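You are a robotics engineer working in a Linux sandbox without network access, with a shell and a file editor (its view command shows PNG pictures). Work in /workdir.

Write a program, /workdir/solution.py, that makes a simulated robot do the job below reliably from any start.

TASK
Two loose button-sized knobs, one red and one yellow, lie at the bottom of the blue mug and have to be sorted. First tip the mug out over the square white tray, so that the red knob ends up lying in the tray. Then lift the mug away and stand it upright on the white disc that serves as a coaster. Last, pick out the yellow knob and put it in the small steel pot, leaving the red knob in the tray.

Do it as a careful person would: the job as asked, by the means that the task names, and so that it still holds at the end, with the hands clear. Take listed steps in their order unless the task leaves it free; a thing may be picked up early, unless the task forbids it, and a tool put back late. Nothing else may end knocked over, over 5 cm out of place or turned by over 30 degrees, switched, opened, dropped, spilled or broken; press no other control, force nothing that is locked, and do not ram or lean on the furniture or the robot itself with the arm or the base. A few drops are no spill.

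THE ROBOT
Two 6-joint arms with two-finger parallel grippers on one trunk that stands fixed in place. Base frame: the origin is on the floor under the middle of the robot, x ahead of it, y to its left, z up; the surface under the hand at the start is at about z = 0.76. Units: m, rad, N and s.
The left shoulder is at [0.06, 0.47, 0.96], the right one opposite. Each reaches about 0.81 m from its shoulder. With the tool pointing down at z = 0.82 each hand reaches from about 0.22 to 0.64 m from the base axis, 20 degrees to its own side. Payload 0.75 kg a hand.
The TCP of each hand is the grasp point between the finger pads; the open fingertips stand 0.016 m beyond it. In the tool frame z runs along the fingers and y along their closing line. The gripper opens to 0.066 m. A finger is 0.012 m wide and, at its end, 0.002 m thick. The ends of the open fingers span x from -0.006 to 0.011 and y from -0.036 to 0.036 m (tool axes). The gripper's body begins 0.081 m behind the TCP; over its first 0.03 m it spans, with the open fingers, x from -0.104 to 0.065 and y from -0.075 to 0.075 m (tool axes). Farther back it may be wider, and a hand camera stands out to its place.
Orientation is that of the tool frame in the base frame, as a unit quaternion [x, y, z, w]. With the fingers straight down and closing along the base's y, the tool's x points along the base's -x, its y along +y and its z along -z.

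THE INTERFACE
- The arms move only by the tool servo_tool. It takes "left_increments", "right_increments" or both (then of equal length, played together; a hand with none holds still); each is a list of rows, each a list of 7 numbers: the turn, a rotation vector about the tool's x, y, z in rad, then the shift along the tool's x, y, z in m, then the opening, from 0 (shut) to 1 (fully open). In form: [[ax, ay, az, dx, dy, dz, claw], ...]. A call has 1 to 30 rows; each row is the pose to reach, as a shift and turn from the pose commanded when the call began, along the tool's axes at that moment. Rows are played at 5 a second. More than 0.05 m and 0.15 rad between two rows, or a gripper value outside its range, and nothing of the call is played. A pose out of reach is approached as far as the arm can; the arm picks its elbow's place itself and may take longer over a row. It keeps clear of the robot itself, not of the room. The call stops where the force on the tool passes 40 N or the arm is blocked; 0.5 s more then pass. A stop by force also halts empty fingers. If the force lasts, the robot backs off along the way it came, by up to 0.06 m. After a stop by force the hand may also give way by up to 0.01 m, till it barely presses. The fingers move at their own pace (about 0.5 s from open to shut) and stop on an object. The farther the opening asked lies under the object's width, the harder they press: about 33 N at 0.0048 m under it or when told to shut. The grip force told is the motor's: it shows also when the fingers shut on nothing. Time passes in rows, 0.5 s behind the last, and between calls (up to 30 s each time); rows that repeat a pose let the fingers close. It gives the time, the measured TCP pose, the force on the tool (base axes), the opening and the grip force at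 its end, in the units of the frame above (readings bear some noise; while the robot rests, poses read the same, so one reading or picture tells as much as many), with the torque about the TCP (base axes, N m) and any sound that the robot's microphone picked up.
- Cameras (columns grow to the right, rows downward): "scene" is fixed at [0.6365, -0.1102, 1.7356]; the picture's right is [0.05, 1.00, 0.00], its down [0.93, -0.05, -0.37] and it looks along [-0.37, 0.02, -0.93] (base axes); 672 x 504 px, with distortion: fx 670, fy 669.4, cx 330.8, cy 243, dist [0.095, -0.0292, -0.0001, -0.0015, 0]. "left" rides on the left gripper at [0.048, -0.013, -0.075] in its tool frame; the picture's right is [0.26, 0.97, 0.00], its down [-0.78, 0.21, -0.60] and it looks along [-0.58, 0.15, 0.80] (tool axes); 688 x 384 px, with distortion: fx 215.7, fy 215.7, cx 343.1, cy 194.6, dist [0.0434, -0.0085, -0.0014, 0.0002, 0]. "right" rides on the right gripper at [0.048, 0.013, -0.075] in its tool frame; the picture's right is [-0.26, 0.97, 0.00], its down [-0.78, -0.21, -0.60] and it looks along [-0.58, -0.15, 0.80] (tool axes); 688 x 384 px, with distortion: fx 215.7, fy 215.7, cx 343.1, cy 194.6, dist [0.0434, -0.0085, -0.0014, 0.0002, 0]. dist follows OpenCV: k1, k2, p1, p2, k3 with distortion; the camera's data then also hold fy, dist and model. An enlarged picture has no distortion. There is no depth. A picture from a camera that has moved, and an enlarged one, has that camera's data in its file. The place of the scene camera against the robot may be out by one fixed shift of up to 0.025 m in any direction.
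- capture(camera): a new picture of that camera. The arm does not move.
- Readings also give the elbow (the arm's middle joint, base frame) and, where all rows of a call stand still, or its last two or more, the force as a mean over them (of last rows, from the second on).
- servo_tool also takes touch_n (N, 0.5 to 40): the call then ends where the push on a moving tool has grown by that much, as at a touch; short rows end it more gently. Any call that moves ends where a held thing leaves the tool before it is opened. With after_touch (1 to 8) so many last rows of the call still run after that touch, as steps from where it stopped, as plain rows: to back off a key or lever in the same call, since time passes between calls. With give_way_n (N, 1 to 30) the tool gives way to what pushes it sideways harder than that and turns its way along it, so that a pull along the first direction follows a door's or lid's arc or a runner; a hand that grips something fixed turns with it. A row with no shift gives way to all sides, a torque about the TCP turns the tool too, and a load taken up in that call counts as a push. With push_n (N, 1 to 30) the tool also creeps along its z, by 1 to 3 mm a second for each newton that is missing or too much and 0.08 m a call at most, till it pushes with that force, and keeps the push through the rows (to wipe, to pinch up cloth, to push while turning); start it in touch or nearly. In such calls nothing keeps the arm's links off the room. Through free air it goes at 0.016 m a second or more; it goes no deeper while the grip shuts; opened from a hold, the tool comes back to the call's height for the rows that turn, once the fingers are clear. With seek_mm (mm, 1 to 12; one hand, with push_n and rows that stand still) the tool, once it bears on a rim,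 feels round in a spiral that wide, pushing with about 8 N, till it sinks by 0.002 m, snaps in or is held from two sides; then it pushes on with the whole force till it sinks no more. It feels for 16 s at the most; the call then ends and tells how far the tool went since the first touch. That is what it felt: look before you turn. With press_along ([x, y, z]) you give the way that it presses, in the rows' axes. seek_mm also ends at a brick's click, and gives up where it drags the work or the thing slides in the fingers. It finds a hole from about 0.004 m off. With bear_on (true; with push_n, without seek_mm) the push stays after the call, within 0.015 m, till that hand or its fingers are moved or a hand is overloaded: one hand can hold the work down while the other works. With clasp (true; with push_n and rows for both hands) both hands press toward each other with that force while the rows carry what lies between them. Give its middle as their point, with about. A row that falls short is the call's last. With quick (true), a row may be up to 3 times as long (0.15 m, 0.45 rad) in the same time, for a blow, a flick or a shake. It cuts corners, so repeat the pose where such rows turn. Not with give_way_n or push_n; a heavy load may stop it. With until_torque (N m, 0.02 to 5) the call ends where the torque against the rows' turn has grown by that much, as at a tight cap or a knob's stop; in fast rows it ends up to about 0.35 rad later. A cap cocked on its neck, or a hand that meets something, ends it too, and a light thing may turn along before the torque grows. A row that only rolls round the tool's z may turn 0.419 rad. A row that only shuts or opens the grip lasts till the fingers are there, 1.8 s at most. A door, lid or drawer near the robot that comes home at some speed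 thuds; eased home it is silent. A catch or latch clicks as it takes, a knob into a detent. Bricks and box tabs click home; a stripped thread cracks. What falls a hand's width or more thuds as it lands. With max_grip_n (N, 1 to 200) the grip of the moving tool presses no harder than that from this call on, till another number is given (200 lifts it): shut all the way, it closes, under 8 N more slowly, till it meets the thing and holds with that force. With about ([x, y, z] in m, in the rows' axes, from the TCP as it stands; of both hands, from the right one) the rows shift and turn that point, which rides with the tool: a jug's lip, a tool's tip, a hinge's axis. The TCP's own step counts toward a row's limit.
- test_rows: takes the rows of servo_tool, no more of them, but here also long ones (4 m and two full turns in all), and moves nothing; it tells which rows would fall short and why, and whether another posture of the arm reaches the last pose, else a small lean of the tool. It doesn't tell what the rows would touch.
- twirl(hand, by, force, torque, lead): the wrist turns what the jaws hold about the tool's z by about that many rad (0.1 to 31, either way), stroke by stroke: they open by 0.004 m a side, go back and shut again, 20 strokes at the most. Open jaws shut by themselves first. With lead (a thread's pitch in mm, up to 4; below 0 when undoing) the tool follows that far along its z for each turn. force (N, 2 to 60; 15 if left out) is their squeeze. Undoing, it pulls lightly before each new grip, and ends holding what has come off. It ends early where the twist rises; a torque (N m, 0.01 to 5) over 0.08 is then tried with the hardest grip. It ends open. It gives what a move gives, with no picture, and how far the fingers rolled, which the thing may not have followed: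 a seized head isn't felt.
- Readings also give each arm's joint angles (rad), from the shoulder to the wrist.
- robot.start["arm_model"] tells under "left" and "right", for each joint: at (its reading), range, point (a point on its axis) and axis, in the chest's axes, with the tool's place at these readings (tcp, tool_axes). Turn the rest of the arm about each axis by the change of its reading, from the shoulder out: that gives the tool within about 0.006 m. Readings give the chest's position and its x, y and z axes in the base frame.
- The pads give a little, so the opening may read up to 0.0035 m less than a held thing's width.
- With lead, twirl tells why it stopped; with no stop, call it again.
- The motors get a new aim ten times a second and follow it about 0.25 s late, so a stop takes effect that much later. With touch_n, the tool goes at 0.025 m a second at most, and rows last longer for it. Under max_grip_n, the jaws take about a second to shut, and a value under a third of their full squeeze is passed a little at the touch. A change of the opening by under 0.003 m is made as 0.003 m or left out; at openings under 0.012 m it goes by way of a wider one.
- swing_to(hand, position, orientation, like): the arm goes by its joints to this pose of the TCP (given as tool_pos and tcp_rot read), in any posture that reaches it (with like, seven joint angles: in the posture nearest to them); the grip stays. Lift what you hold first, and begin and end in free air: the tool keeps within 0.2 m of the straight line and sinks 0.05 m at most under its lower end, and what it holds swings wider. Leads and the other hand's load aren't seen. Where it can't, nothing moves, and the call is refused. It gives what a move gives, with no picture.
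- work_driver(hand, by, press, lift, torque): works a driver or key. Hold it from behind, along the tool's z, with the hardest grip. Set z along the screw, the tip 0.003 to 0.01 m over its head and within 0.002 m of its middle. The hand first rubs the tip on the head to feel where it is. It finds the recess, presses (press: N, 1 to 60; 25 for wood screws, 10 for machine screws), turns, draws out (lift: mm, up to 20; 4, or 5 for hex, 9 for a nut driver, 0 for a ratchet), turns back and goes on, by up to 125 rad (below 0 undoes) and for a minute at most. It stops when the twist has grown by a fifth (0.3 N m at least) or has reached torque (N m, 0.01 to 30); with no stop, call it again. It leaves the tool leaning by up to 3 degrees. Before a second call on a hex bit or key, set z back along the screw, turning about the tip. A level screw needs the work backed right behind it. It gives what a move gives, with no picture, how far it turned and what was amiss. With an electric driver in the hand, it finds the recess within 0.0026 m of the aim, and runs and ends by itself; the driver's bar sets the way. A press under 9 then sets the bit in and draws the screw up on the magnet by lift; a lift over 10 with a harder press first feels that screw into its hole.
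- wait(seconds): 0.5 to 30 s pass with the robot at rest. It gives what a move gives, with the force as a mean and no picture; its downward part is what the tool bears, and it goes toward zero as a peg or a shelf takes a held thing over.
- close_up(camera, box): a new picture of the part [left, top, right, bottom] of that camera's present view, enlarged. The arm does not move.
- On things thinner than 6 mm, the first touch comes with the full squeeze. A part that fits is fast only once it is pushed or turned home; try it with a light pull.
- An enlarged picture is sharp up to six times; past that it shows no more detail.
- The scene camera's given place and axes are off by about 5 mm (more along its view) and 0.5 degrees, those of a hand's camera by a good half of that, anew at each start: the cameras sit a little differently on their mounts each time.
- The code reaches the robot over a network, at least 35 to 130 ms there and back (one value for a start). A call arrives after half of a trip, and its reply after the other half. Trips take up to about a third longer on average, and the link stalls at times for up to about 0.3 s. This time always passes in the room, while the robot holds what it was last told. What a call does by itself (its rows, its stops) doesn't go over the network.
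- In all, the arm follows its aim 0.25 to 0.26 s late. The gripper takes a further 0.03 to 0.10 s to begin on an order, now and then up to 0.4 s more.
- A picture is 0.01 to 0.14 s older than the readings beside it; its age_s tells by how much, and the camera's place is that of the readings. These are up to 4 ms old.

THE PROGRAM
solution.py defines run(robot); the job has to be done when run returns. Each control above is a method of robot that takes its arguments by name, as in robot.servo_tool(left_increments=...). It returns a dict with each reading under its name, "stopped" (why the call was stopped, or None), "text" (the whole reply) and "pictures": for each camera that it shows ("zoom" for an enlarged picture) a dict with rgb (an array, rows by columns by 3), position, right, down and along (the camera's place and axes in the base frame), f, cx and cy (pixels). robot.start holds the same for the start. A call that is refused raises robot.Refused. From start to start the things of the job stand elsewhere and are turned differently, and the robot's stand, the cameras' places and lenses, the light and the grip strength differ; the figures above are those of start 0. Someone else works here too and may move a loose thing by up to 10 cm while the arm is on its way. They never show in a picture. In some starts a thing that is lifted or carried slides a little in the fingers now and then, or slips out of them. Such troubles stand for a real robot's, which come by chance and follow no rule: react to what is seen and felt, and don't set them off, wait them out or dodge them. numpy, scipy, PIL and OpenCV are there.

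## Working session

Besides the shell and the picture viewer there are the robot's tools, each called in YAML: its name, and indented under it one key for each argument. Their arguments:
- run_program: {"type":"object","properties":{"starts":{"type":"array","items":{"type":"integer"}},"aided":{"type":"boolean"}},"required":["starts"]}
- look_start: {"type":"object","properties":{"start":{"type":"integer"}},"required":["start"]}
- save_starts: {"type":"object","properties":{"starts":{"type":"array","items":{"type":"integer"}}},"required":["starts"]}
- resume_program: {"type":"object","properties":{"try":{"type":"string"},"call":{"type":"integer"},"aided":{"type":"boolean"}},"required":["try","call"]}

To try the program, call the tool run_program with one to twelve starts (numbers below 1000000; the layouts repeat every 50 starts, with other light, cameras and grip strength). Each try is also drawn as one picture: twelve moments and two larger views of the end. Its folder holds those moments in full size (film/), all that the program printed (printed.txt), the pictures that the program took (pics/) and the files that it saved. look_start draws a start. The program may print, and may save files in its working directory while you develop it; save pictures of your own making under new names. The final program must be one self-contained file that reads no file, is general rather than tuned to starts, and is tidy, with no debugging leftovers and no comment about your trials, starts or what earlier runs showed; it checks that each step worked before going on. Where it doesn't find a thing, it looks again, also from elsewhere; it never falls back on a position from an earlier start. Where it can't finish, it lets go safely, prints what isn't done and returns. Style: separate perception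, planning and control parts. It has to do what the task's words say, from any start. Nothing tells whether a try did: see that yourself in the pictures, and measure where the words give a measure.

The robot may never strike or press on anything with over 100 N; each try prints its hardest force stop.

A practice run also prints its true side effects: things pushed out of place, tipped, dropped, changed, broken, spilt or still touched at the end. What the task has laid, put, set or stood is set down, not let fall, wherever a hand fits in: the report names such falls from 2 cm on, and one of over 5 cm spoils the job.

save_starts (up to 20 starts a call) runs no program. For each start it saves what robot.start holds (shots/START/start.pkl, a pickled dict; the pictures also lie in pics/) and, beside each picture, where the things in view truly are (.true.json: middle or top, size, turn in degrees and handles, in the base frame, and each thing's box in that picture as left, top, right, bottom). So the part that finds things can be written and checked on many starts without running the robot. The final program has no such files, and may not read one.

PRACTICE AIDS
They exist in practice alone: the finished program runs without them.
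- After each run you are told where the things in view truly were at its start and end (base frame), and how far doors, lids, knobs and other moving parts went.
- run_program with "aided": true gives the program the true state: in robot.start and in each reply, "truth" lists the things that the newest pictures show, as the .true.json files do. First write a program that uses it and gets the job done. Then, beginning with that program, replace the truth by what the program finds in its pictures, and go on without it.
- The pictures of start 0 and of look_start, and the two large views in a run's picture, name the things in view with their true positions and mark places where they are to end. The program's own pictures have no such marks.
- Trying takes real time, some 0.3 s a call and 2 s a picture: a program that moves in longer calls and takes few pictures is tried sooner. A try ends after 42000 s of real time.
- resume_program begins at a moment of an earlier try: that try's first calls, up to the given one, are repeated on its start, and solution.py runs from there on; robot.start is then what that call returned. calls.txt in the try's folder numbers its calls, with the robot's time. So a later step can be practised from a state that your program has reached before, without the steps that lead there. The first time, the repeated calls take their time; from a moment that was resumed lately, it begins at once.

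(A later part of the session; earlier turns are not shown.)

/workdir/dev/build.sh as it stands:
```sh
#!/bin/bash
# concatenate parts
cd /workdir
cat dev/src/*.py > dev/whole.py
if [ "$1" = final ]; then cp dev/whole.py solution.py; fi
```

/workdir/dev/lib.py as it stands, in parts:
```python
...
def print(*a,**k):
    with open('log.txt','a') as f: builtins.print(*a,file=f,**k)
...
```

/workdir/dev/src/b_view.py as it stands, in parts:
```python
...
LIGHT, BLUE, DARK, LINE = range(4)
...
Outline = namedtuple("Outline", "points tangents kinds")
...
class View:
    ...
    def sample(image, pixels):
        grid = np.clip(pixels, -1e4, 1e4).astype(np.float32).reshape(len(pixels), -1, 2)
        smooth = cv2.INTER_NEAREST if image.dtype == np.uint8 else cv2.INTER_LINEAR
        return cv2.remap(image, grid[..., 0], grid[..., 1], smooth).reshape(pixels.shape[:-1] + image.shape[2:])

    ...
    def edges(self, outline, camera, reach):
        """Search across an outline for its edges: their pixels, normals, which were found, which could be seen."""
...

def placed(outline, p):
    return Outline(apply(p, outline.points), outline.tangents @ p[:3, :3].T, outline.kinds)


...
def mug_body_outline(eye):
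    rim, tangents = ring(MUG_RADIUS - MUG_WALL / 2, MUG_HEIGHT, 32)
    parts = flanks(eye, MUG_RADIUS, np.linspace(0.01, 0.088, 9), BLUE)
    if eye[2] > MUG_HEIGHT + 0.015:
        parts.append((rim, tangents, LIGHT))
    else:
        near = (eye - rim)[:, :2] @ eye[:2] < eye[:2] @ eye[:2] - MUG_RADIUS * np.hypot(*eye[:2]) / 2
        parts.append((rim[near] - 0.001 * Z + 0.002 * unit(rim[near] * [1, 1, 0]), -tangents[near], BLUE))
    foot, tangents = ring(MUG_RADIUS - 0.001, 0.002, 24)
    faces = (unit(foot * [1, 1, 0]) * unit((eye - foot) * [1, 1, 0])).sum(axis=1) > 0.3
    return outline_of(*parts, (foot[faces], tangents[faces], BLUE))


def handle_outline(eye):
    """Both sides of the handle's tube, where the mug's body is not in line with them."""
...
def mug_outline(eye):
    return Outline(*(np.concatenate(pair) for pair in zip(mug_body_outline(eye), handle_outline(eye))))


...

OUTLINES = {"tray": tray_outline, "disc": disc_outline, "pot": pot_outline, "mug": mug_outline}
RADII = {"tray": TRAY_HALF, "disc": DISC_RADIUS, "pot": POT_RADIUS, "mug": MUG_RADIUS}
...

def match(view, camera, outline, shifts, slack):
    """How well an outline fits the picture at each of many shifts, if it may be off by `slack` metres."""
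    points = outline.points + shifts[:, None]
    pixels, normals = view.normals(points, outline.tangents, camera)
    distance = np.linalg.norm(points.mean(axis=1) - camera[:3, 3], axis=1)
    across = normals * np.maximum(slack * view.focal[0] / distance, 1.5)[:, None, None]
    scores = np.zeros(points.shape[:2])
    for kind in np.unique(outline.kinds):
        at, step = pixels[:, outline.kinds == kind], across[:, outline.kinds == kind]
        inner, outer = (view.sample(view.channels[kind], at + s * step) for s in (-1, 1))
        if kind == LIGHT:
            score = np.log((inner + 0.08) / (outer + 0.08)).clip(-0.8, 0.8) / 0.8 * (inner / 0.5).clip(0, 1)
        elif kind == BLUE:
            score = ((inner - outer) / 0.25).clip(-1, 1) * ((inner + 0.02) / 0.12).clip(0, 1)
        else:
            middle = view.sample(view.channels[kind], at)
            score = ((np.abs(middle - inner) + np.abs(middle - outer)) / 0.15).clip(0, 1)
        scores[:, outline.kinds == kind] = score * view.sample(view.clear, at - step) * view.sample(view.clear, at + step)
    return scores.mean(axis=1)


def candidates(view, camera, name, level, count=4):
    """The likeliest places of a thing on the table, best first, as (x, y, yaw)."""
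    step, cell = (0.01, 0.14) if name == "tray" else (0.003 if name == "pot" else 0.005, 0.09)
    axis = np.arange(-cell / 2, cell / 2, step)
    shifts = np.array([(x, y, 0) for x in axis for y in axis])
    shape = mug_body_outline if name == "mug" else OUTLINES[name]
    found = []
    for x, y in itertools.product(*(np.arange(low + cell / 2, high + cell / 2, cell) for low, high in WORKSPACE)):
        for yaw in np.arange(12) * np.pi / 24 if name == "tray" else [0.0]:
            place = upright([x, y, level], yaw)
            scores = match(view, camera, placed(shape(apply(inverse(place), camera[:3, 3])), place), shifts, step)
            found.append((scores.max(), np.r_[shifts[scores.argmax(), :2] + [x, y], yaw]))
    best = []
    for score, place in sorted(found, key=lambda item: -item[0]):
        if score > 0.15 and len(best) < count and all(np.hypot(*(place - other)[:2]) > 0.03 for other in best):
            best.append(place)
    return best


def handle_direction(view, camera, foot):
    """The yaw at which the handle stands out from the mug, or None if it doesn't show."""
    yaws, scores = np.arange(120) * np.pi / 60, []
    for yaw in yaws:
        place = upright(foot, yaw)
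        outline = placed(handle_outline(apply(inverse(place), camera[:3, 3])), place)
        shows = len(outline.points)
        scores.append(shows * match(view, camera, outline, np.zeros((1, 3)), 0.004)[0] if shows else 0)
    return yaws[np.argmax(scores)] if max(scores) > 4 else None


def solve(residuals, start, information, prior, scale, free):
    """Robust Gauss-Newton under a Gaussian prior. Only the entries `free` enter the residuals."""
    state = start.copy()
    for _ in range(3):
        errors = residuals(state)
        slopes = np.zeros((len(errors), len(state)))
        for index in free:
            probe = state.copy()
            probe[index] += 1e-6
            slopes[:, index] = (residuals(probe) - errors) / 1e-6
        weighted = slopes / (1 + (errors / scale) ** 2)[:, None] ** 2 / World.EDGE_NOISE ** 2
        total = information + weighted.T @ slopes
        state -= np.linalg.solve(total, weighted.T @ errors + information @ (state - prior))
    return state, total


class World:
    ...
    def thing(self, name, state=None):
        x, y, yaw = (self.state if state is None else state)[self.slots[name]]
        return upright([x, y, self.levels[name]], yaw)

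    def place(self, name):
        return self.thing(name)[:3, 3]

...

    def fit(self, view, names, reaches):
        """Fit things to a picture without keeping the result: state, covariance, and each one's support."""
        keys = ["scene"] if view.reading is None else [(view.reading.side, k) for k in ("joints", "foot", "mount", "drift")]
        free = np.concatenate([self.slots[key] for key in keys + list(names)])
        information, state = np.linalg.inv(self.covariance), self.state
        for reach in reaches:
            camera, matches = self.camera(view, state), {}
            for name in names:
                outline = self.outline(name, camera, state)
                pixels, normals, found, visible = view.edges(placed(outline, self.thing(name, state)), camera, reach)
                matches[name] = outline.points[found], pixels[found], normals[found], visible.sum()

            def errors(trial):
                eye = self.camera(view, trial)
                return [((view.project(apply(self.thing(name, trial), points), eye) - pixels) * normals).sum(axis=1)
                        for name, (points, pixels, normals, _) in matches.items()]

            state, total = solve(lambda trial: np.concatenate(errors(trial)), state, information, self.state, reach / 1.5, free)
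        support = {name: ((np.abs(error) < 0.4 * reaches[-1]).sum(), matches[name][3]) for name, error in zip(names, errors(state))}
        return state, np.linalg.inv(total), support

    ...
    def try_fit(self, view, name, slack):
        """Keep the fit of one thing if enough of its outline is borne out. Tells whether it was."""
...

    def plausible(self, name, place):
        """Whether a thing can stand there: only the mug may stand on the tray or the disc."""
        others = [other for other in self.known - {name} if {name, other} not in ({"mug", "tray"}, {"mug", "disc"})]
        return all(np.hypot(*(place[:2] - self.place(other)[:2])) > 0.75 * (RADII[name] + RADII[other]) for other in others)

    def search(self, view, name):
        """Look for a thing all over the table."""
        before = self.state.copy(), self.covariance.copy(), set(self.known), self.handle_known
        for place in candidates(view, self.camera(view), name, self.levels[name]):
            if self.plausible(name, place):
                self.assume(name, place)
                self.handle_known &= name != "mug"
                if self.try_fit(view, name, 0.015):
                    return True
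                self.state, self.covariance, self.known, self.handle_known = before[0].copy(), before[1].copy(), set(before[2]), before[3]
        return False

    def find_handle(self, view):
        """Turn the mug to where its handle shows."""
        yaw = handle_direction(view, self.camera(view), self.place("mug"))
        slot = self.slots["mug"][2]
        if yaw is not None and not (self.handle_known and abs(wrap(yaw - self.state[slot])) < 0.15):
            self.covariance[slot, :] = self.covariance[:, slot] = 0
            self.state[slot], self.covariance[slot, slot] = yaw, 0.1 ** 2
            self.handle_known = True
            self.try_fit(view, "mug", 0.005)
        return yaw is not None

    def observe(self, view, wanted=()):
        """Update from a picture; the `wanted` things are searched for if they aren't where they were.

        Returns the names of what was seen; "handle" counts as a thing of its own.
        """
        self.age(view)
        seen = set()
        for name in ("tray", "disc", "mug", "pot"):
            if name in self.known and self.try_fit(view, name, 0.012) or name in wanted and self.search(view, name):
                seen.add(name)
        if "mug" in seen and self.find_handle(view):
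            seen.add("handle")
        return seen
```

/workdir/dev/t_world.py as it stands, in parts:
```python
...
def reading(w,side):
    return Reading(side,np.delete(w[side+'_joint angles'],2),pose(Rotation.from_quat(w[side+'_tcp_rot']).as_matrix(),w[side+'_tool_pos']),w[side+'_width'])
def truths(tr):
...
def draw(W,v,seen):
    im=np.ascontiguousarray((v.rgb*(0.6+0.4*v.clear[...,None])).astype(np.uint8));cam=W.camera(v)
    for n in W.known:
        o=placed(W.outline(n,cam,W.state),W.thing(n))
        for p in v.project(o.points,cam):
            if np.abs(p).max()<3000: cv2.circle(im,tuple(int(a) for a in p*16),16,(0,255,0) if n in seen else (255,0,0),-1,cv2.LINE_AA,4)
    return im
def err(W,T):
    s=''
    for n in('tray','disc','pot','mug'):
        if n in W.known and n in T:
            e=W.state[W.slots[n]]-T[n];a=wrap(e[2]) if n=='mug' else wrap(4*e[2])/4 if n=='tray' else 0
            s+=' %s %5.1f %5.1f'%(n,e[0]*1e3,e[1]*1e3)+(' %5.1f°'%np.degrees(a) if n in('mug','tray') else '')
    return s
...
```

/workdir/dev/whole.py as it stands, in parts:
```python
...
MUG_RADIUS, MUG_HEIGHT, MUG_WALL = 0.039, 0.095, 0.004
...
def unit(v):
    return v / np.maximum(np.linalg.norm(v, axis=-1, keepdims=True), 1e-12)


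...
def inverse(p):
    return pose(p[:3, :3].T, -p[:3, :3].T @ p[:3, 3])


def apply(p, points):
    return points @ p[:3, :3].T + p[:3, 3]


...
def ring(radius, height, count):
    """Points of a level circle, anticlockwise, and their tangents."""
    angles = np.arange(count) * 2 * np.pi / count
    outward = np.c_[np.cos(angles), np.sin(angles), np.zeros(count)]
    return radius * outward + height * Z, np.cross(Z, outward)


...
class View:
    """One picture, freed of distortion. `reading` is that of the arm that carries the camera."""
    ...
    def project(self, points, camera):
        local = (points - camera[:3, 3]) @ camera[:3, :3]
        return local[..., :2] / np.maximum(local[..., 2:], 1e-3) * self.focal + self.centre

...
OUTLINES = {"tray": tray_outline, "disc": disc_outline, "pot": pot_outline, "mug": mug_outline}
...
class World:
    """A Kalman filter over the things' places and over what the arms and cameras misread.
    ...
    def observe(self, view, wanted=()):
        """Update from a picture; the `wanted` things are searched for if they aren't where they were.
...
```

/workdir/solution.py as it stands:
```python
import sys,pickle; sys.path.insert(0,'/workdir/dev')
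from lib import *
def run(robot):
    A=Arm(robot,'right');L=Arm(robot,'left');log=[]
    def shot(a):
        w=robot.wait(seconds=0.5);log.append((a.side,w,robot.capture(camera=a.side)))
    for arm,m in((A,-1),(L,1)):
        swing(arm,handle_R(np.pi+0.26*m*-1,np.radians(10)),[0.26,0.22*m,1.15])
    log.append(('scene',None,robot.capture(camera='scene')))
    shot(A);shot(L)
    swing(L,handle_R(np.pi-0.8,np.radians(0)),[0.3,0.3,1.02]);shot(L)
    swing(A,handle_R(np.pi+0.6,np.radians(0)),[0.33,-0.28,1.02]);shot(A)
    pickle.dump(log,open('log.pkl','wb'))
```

View /tmp/w_007_start0.png

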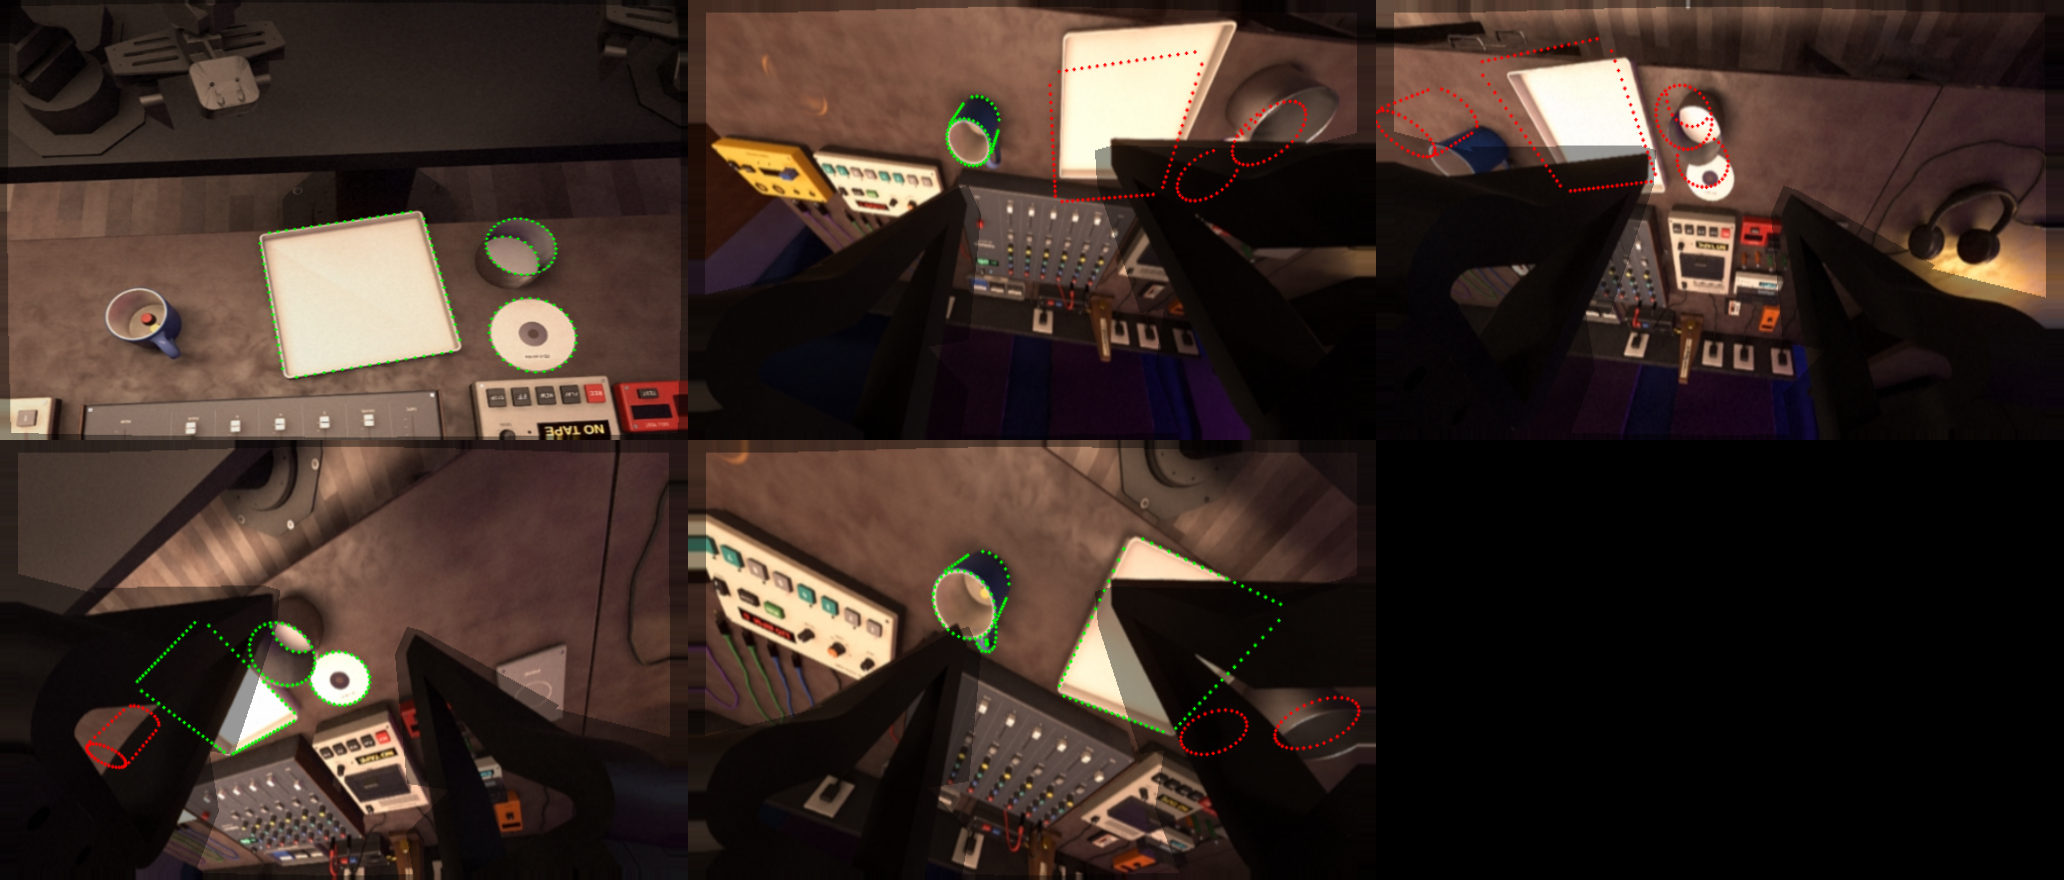

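View /tmp/w_007_start3.png

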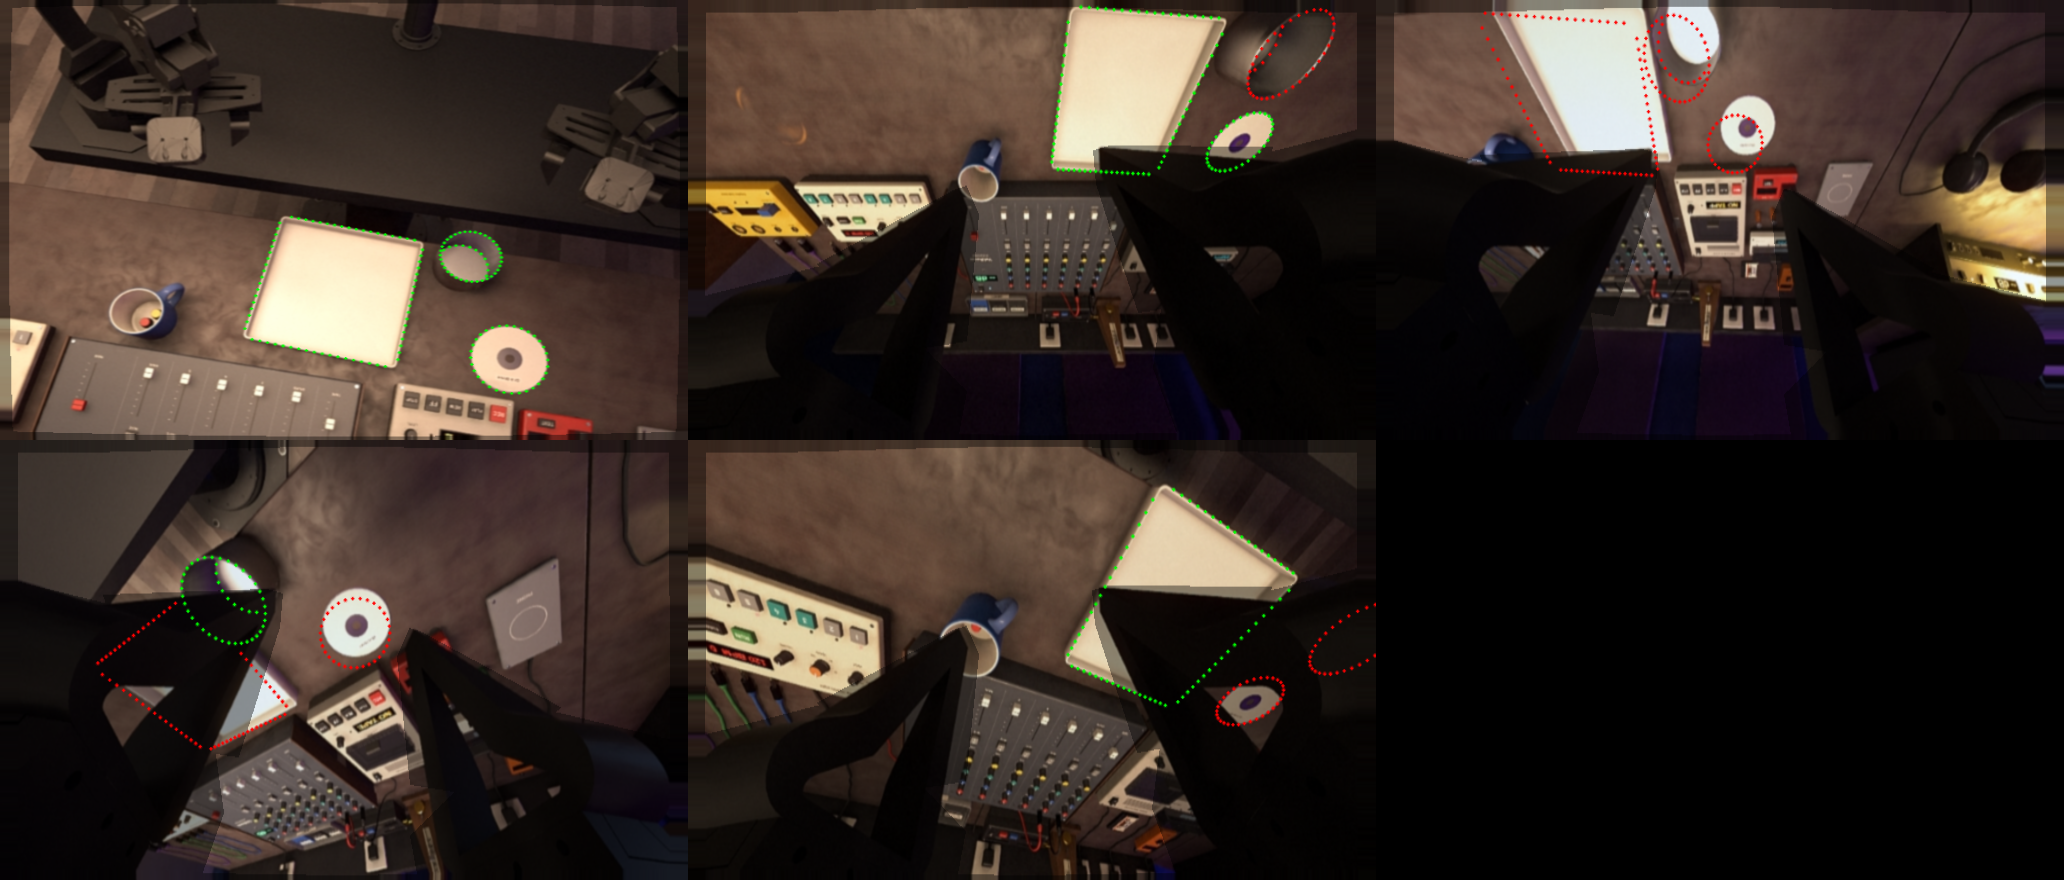

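```bash
cd /workdir && cat > dev/t_scene.py <<'EOF'
import sys,pickle,time,json,glob; sys.path.insert(0,'/workdir/dev')
from t_world import *
ims=[]
for k in range(20):
    st=pickle.load(open(f'shots/{k}/start.pkl','rb'))
    T={}
    for f in glob.glob(f'shots/{k}/**/*.true.json',recursive=True):
        j=json.load(open(f)); T.update(truths(j if isinstance(j,list) else j['things']))
    W=World();v=View(st['pictures']['scene']);seen=W.observe(v,list(OUTLINES))
    print(k,'%-28s'%','.join(sorted(seen)),err(W,T))
    if 'mug' in T:
        p=v.project(np.r_[T['mug'][:2],0.81],v.camera).astype(int);im=np.pad(draw(W,v,seen),((80,80),(80,80),(0,0)))
        c=im[p[1]+10:p[1]+150,p[0]+10:p[0]+150]
        if c.shape[:2]==(140,140): ims.append(cv2.resize(c,(350,350),interpolation=cv2.INTER_CUBIC))
while len(ims)%5: ims.append(ims[0]*0)
cv2.imwrite('/tmp/m.png',np.vstack([np.hstack(ims[i:i+5]) for i in range(0,len(ims),5)])[...,::-1])
EOF
ls shots/0 shots/0/pics; python3 dev/t_scene.py
```

```text
shots/0:
pics
start.pkl

shots/0/pics:
000_left.json
000_left.png
000_left.true.json
000_right.json
000_right.png
000_right.true.json
000_scene.json
000_scene.png
000_scene.true.json
0 disc,pot,tray                 tray  -5.3  -1.6  -0.4° disc  -4.2  -2.4 pot  -5.1  -1.3
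1 disc,pot,tray                 tray  10.8   0.6  -0.4° disc  11.7  -1.1 pot  12.9   0.1
2 disc,pot,tray                 tray  -0.9 -11.4  -0.4° disc   0.7 -12.2 pot   2.1 -12.1
3 disc,pot,tray                 tray  11.6   7.2  -0.2° disc  13.4   5.5 pot  13.3   7.1
4 disc,pot,tray                 tray   1.1 -21.6  -0.4° disc   1.5 -23.9 pot   0.8 -22.7
5 disc,pot,tray                 tray   9.8  -2.1   0.1° disc  11.0  -3.4 pot  10.9  -3.5
6 disc,pot,tray                 tray  -1.1  11.0  -0.4° disc   0.2  10.5 pot   1.1  11.1
7 disc,pot,tray                 tray   2.5 -12.6  -0.2° disc   2.7 -14.1 pot   3.1 -13.9
8 disc,tray                     tray  16.7 -10.1  -0.2° disc  18.7 -11.3
9 disc,pot,tray                 tray  -0.7  30.8  -0.3° disc   1.1  29.5 pot   1.2  30.9
10 tray                          tray  -5.5  23.5   0.1°
11 disc,pot,tray                 tray -22.4  -2.1   0.2° disc -23.7  -3.6 pot -23.3  -4.0
12 disc,pot,tray                 tray  -0.0 -14.7   0.4° disc  -1.3 -14.4 pot  -3.4 -15.2
13 disc,pot,tray                 tray  -4.5   5.0   0.3° disc  -5.4   4.3 pot  -6.5   3.5
14 disc,tray                     tray -15.6  -8.1   0.4° disc -16.8  -8.4
15 disc,tray                     tray -14.5   8.8  -0.0° disc -12.1   6.6
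16 disc,pot,tray                 tray  -4.6  -5.5   0.1° disc  -5.7  -6.2 pot  -5.0  -7.0
17 disc,pot,tray                 tray  -3.0  20.9   0.7° disc  -4.2  20.4 pot  -4.4  20.9
18 disc,pot,tray                 tray -12.3  -7.9   0.5° disc -13.9  -8.0 pot -13.6  -9.0
19 disc,pot,tray                 tray -10.9 -12.3  -0.3° disc -10.2 -14.3 pot  -9.6 -15.6
```

View /tmp/m.png

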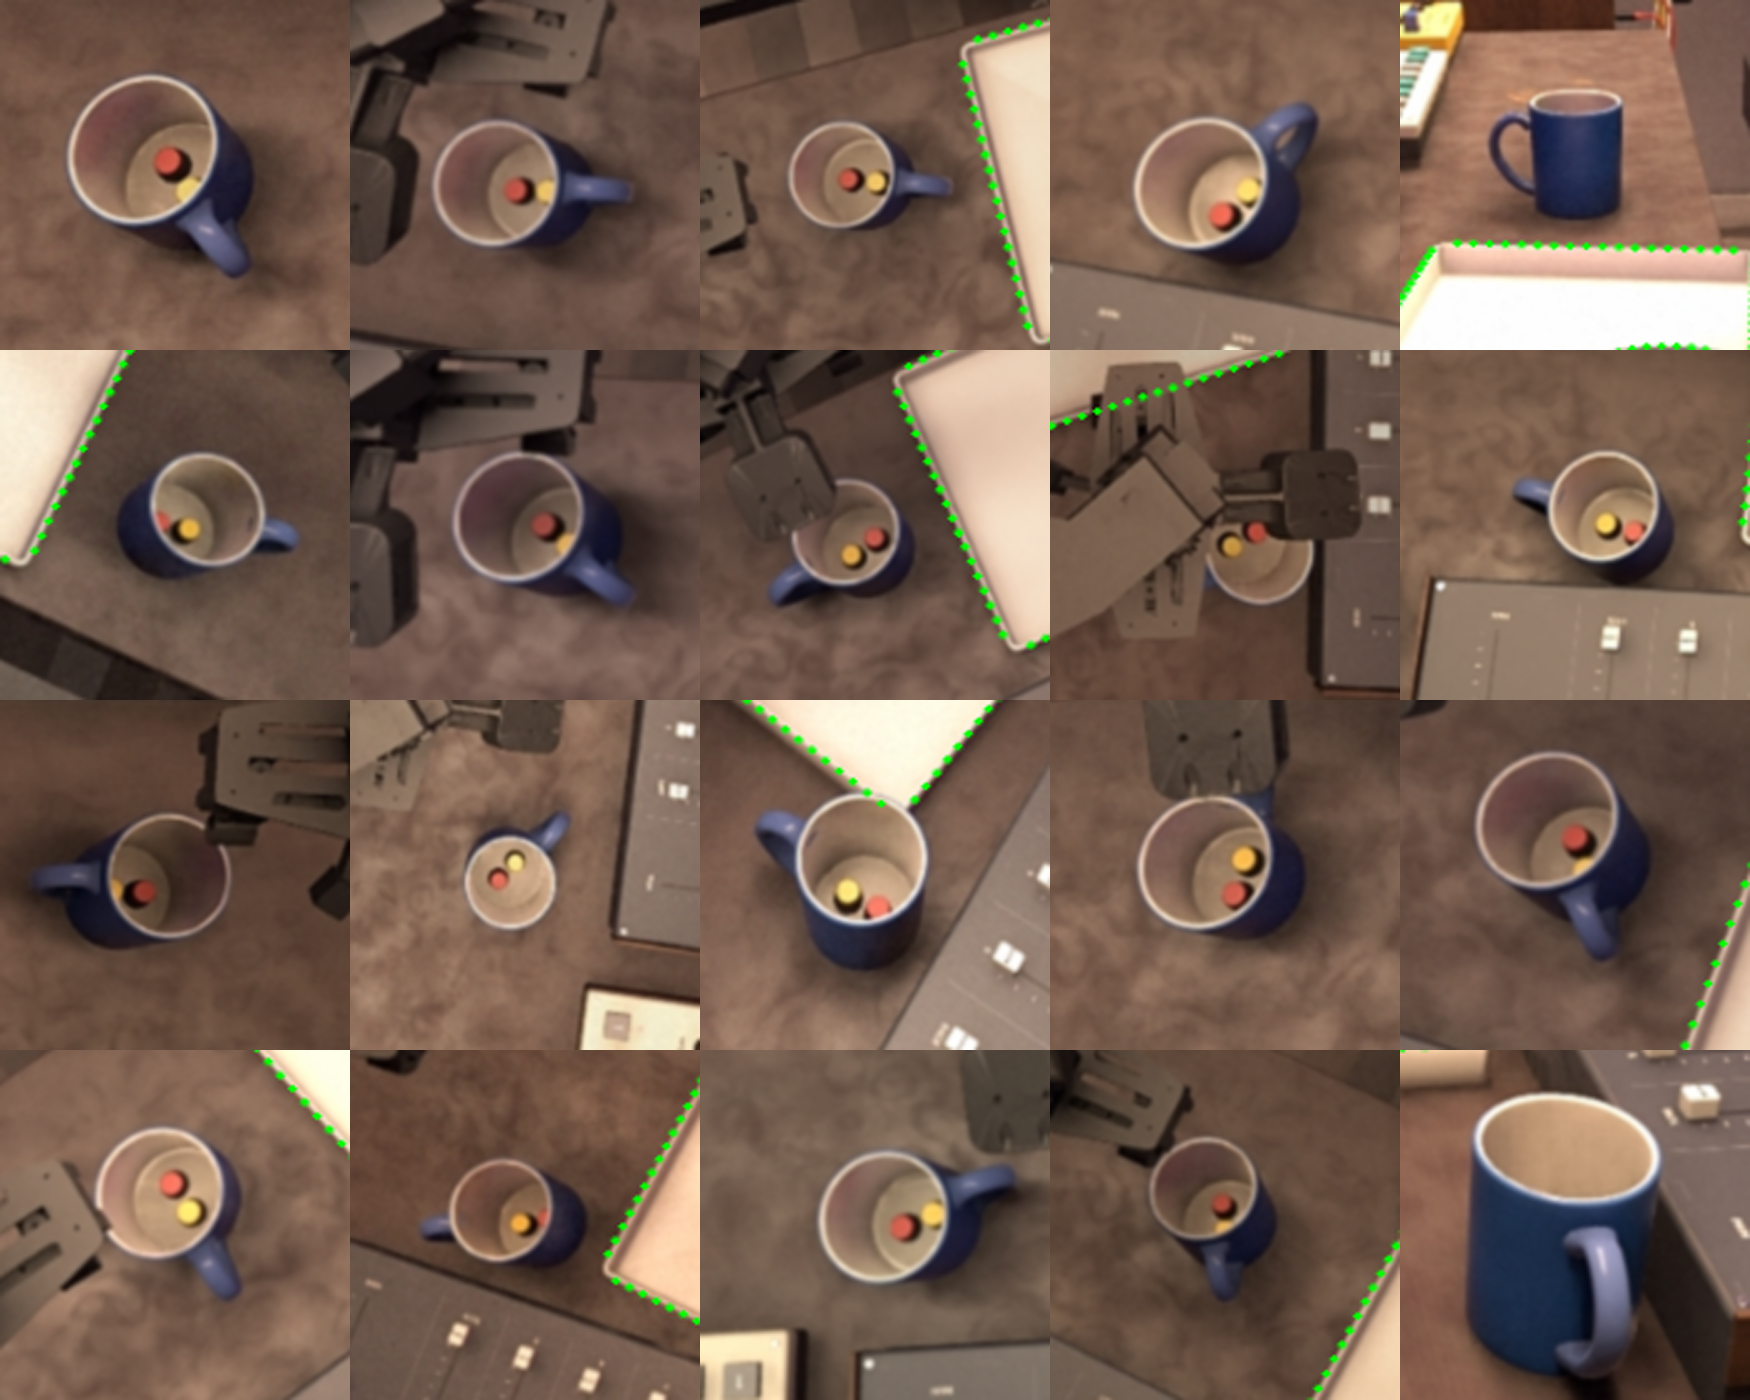

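```bash
cd /workdir && python3 - <<'EOF'
s=open('dev/src/b_view.py').read()
a=s.index('def match(view');b=s.index('def candidates(')
s=s[:a]+'''def match(view, pixels, normals, kinds, slack):
    """How well each of many placings of an outline fits the picture, if it may be off by `slack` pixels."""
    across = np.broadcast_to(normals * np.maximum(slack, 2.0), pixels.shape)
    scores = np.zeros(pixels.shape[:2])
    for kind in np.unique(kinds):
        at, step = pixels[:, kinds == kind], across[:, kinds == kind]
        values = np.array([view.sample(view.channels[kind], at + s * step) for s in (-1, -1 / 3, 1 / 3, 1)])
        inner, outer = values[[0, 0, 1, 2]], values[[3, 1, 2, 3]]
        if kind == LIGHT:
            score = np.log((inner + 0.08) / (outer + 0.08)).clip(-0.6, 0.6) / 0.6 * (inner / 0.45).clip(0, 1)
        elif kind == BLUE:
            score = ((inner - outer) / 0.2).clip(-1, 1) * ((inner + 0.05) / 0.12).clip(0, 1)
        else:
            score = (np.abs(inner - outer) / 0.1).clip(0, 1)
        shows = view.sample(view.clear, at - step) * view.sample(view.clear, at + step)
        scores[:, kinds == kind] = shows * (score[0] + 2 * score.max(axis=0)) / 3
    return scores.sum(axis=1)


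def match_shifted(view, camera, outline, shifts, slack):
    """The same for an outline in space at many shifts, with the slack in metres."""
    points = outline.points + shifts[:, None]
    distance = np.linalg.norm(points.mean(axis=1) - camera[:3, 3], axis=1)[:, None, None]
    return match(view, *view.normals(points, outline.tangents, camera), outline.kinds, slack * view.focal[0] / distance)


'''+s[b:]
s=s.replace('''            scores = match(view, camera, placed(shape(apply(inverse(place), camera[:3, 3])), place), shifts, step)
''','''            outline = placed(shape(apply(inverse(place), camera[:3, 3])), place)
            scores = match_shifted(view, camera, outline, shifts, step) / len(outline.points)
''')
s=s.replace('''    step, cell = (0.01, 0.14) if name == "tray" else (0.003 if name == "pot" else 0.005, 0.09)''','''    step, cell = {"tray": (0.01, 0.14), "disc": (0.005, 0.09)}.get(name, (0.003, 0.06))''')
s=s.replace('''        shows = len(outline.points)
        scores.append(shows * match(view, camera, outline, np.zeros((1, 3)), 0.004)[0] if shows else 0)''','''        scores.append(match_shifted(view, camera, outline, np.zeros((1, 3)), 0.004)[0] if len(outline.points) else 0)''')
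s=s.replace("rim, tangents = ring(MUG_RADIUS - MUG_WALL / 2, MUG_HEIGHT, 32)","rim, tangents = ring(MUG_RADIUS - 0.001, MUG_HEIGHT - 0.001, 32)")
s=s.replace("rim[near] - 0.001 * Z + 0.002 * unit(rim[near] * [1, 1, 0])","rim[near] + 0.001 * unit(rim[near] * [1, 1, 0])")
a=s.index('    def fit(self');b=s.index('    def plausible(')
s=s[:a]+'''    def involved(self, view, names):
        """The entries of the state that bear on where these things show in a view."""
        keys = ["scene"] if view.reading is None else [(view.reading.side, k) for k in ("joints", "foot", "mount", "drift")]
        return np.concatenate([self.slots[key] for key in keys + list(names)])

    def align(self, view, names):
        """A first guess of the state, by trying out the three ways in which the picture is least certain."""
        camera, parts = self.camera(view), {}
        for name in names:
            outline = self.outline(name, camera, self.state)
            pixels = view.project(apply(self.thing(name), outline.points), camera)
            parts[name] = Outline(*(part[(np.abs(pixels - view.centre) < 0.55 * view.size).all(axis=1)] for part in outline))
        whole = joined(placed(part, self.thing(name)) for name, part in parts.items())
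        if len(whole.points) < 16:
            return self.state

        def shown(state):
            return view.project(np.vstack([apply(self.thing(n, state), p.points) for n, p in parts.items()]), self.camera(view, state)).ravel()

        root = np.linalg.cholesky(self.covariance)
        ways, sizes, mixes = np.linalg.svd(slopes_of(shown, self.state, self.involved(view, names)) @ root, full_matrices=False)
        spreads = sizes[:3] / np.sqrt(len(whole.points))
        slack = max(4.0, 0.3 * np.prod(spreads) ** (1 / 3))
        grid = np.array(list(itertools.product(*(np.arange(-n, n + 1) * slack / s for s in spreads for n in [int(3.3 * s / slack)]))))
        pixels, normals = view.normals(whole.points, whole.tangents, camera)
        placings = pixels + (grid * sizes[:3] @ ways[:, :3].T).reshape(len(grid), -1, 2)
        scores = match(view, placings, normals, whole.kinds, slack) - 0.3 * (grid ** 2).sum(axis=1)
        return self.state + root @ (grid[scores.argmax()] @ mixes[:3])

    def fit(self, view, name, state):
        """Fit a thing to a picture, from a guess of the state. Keeps the result, and says so, if it is borne out."""
        information, free = np.linalg.inv(self.covariance), self.involved(view, [name])
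        scale = view.focal[0] / np.linalg.norm(self.place(name) - view.camera[:3, 3])
        for reach in np.round(np.geomspace(max(7, 0.012 * scale), max(3, 0.003 * scale), 5)):
            camera = self.camera(view, state)
            outline = self.outline(name, camera, state)
            pixels, normals, found, visible = view.edges(placed(outline, self.thing(name, state)), camera, reach)
            if found.sum() < 16:
                return False

            def errors(trial):
                shown = view.project(apply(self.thing(name, trial), outline.points[found]), self.camera(view, trial))
                return ((shown - pixels[found]) * normals[found]).sum(axis=1)

            state, total = solve(errors, state, information, self.state, reach / 1.5, free)
        change = state - self.state
        good = (np.abs(errors(state)) < 0.4 * reach).sum() >= max(16, 0.7 * visible.sum()) and change @ information @ change < 25
        if good:
            self.state, self.covariance = state, np.linalg.inv(total)
        return good

'''+s[b:]
s=s.replace("if self.try_fit(view, name, 0.015):","if self.fit(view, name, self.state):").replace('self.try_fit(view, "mug", 0.005)','self.fit(view, "mug", self.state)')
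s=s.replace('''        seen = set()
        for name in ("tray", "disc", "mug", "pot"):
            if name in self.known and self.try_fit(view, name, 0.012) or name in wanted and self.search(view, name):
                seen.add(name)
''','''        seen = set()
        for _ in range(2):
            for name in OUTLINES:
                if name in self.known - seen and self.fit(view, name, self.align(view, [name] if seen else self.known)):
                    seen.add(name)
            if not seen:
                break
        seen.update(name for name in OUTLINES if name in set(wanted) - seen and self.search(view, name))
''')
s=s.replace('''def solve(residuals, start''','''def slopes_of(function, state, free):
    """The derivatives of a function that depends on the entries `free` alone."""
    values = function(state)
    slopes = np.zeros((len(values), len(state)))
    for index in free:
        slopes[:, index] = (function(state + 1e-6 * (np.arange(len(state)) == index)) - values) / 1e-6
    return slopes


def solve(residuals, start''')
s=s.replace('''        errors = residuals(state)
        slopes = np.zeros((len(errors), len(state)))
        for index in free:
            probe = state.copy()
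            probe[index] += 1e-6
            slopes[:, index] = (residuals(probe) - errors) / 1e-6
''','''        errors, slopes = residuals(state), slopes_of(residuals, state, free)
''')
s=s.replace('''def placed(outline, p):''','''def joined(outlines):
    return Outline(*(np.concatenate(parts) for parts in zip(*outlines)))


def placed(outline, p):''')
s=s.replace("Outline(*(np.concatenate(pair) for pair in zip(mug_body_outline(eye), handle_outline(eye))))","joined([mug_body_outline(eye), handle_outline(eye)])")
s=s.replace('OUTLINES = {"tray": tray_outline, "disc": disc_outline, "pot": pot_outline, "mug": mug_outline}','OUTLINES = {"tray": tray_outline, "disc": disc_outline, "mug": mug_outline, "pot": pot_outline}')
s=s.replace("if name in self.known - seen and self.fit","if name in self.known - seen and self.fit")
open('dev/src/b_view.py','w').write(s)
EOF
dev/build.sh; python3 dev/t_scene.py;  python3 dev/t_world.py runs/007_start{0,2,3,5,7,13}
```

```text
0 disc,handle,mug,pot,tray      tray  -4.1   5.6  -0.4° disc  -3.5   5.5 pot  -4.4   5.8 mug  -3.5   6.1   0.2°
1 disc,handle,mug,pot,tray      tray   9.9  11.6  -0.4° disc  10.8  10.5 pot  11.7  11.1 mug   8.0  12.9   0.2°
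2 disc,handle,mug,pot,tray      tray   3.6  -3.9  -0.4° disc   4.9  -4.6 pot   6.0  -4.6 mug   1.3  -2.8  -0.9°
3 disc,pot,tray                 tray  12.2   7.8  -0.2° disc  14.0   6.1 pot  13.8   7.7
4 disc,handle,mug,pot,tray      tray   0.6 -19.6  -0.5° disc   1.1 -22.4 pot 108.1 149.9 mug   2.2 -22.6   3.0°
5 pot,tray                      tray   9.3  -2.2   0.1° pot  10.4  -3.5
6 disc,handle,mug,pot,tray      tray   0.9  19.8  -0.4° disc   2.1  19.5 pot   2.8  20.1 mug   0.8  20.7  -0.4°
7 disc,pot,tray                 tray   2.7 -13.6  -0.2° disc   3.0 -15.2 pot   3.5 -14.9
8 disc,tray                     tray  16.6 -10.5  -0.2° disc  18.5 -11.8
9 disc,handle,mug,pot,tray      tray   7.1  36.2  -0.2° disc   8.4  35.4 pot   8.0  36.3 mug   4.2  34.8  -1.0°
10 handle,mug,tray               tray -11.7  33.9   0.1° mug -12.0  34.9  -0.1°
11 disc,handle,mug,pot,tray      tray -27.4   7.1   0.2° disc -28.8   5.7 pot -27.9   5.2 mug -24.3   9.9   0.3°
12 disc,pot,tray                 tray  -0.2 -15.0   0.4° disc  -1.5 -14.7 pot  -3.6 -15.4
13 disc,mug,pot,tray             tray  -0.3   8.0   0.3° disc  -1.0   7.7 pot  -2.8   6.7 mug  -0.9   7.8 -147.8°
14 disc,tray                     tray -15.6  -8.1   0.4° disc -16.7  -8.4
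15 disc,handle,mug,tray          tray -11.2  14.1   0.0° disc  -8.9  12.9 mug -12.9  14.1  -2.0°
16 disc,handle,mug,tray          tray  -6.2   6.5   0.1° disc  -7.4   6.6 mug  -5.1   6.0  -0.6°
17 disc,handle,mug,pot,tray      tray  -1.8  28.0   0.7° disc  -3.2  28.2 pot  -3.8  28.3 mug  -1.4  30.1   0.2°
18 disc,pot,tray                 tray -10.8  -8.0   0.5° disc -12.4  -8.1 pot -12.1  -9.0
19 disc,pot,tray                 tray -10.9 -13.1  -0.2° disc -10.1 -14.9 pot  -9.7 -16.7
runs/007_start0
  scene 2.1s disc,handle,mug,pot,tray      tray  -2.7   5.2  -0.4° disc  -2.1   5.2 pot  -3.0   5.6 mug  -2.4   5.7  -0.1°
  right 0.5s handle,mug,pot,tray           tray  -9.1  -2.6  -0.7° disc  -8.3  -2.5 pot  -9.0  -1.9 mug  -9.1  -1.1   0.2°
   left 0.5s disc,pot,tray                 tray  -3.8  -4.9  -0.8° disc  -1.6  -6.1 pot  -2.3  -4.6 mug  -5.2  -3.9  -0.1°
   left 0.2s disc,pot,tray                 tray  -1.9  -6.2  -1.0° disc   1.5  -8.4 pot  -0.7  -5.4 mug  -4.1  -5.3  -0.2°
  right 0.2s handle,mug,tray               tray  -5.9 -10.3  -1.6° disc  -1.8 -12.6 pot  -3.8  -8.8 mug  -9.7  -9.8  -0.2°
runs/007_start2
  scene 2.0s disc,pot,tray                 tray  -0.9 -10.6  -0.4° disc   0.6 -11.5 pot   2.3 -11.1
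  right 1.2s disc,tray                     tray   3.4  -4.8  -0.4° disc   4.7  -5.9 pot   6.2  -5.3
   left 1.0s disc,pot,tray                 tray   1.6  -3.6  -0.4° disc   3.7  -4.6 pot   3.9  -3.4
   left 0.9s disc                          tray   3.6  -4.7  -0.6° disc   6.9  -6.0 pot   7.0  -4.1
  right 0.9s tray                          tray   5.2  -3.6  -0.4° disc   8.2  -5.0 pot   8.0  -3.2
runs/007_start3
  scene 2.0s disc,pot,tray                 tray  11.9   8.3  -0.2° disc  13.6   6.7 pot  13.5   8.4
  right 1.1s disc,handle,mug,tray          tray  -6.7  -1.0  -0.4° disc  -4.6  -2.2 pot  -4.7  -0.5 mug  -8.3   2.1  -0.8°
   left 0.6s disc,pot,tray                 tray   1.1   0.8  -0.5° disc   4.9   0.1 pot   3.0   1.2 mug  -1.9   3.5  -1.1°
   left 0.2s disc,tray                     tray   4.3   0.1  -0.8° disc   9.6  -0.6 pot   6.5   1.0 mug   0.1   2.5  -1.3°
  right 0.2s handle,mug,tray               tray   3.5  -1.1  -0.7° disc   8.6  -2.0 pot   5.5  -0.4 mug  -0.9  -0.2  -1.6°
runs/007_start5
  scene 2.0s disc,pot,tray                 tray   9.6  -2.6   0.1° disc  11.0  -3.7 pot  10.8  -3.9
  right 1.2s disc,handle,mug,tray          tray  -7.9   3.6  -0.2° disc  -3.3   6.3 pot  -5.4   3.0 mug  -8.3   3.2  -0.1°
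   left 0.6s disc,pot,tray                 tray  -7.4  -1.4  -0.2° disc  -4.5  -2.5 pot  -4.7  -1.6 mug  -7.6  -1.9  -0.0°
   left 0.2s disc                          tray  -7.8  -0.8  -0.2° disc  -4.4  -1.2 pot  -4.9  -0.4 mug  -8.1  -1.1  -0.1°
  right 0.2s handle,mug,tray               tray  -4.9  -1.8  -0.2° disc  -3.1  -1.8 pot  -3.7  -1.3 mug  -6.6  -1.8   0.1°
runs/007_start7
  scene 2.2s disc,pot,tray                 tray   2.6 -14.2  -0.2° disc   3.0 -15.9 pot   3.8 -15.7
  right 1.4s disc,pot,tray                 tray   1.7  -1.1  -0.4° disc   3.5  -2.2 pot   3.1  -2.3
   left 1.2s disc,mug,pot,tray             tray   1.1  -1.3  -0.4° disc   2.7  -2.2 pot   1.4  -2.2 mug   0.2  -1.8  76.0°
   left 0.2s disc,pot,tray                 tray   1.4  -1.7  -0.5° disc   2.8  -2.7 pot   1.2  -1.7 mug   0.4  -2.3  76.2°
  right 0.3s handle,mug,tray               tray   4.2   0.1  -0.4° disc   4.6  -0.6 pot   2.5   0.1 mug   4.4   0.1  -0.7°
runs/007_start13
  scene 2.4s disc,handle,mug,tray          tray   4.9  11.8   0.3° disc   4.2  11.8 mug   4.0  12.0  -0.0°
  right 1.0s disc,handle,mug,tray          tray  -6.7   7.0   0.0° disc  -7.5   7.8 mug  -7.5   9.1  -0.2°
   left 1.1s disc,handle,mug,tray          tray  -3.4   8.2   0.3° disc  -2.6   9.7 mug  -4.6   9.8   0.5°
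   left 0.8s disc,tray                     tray  -1.1   5.2   0.1° disc   0.7   6.3 mug  -2.4   6.6   0.4°
  right 0.9s tray                          tray  -0.5   3.8   0.2° disc   0.7   5.1 mug  -2.0   5.4   0.4°
```

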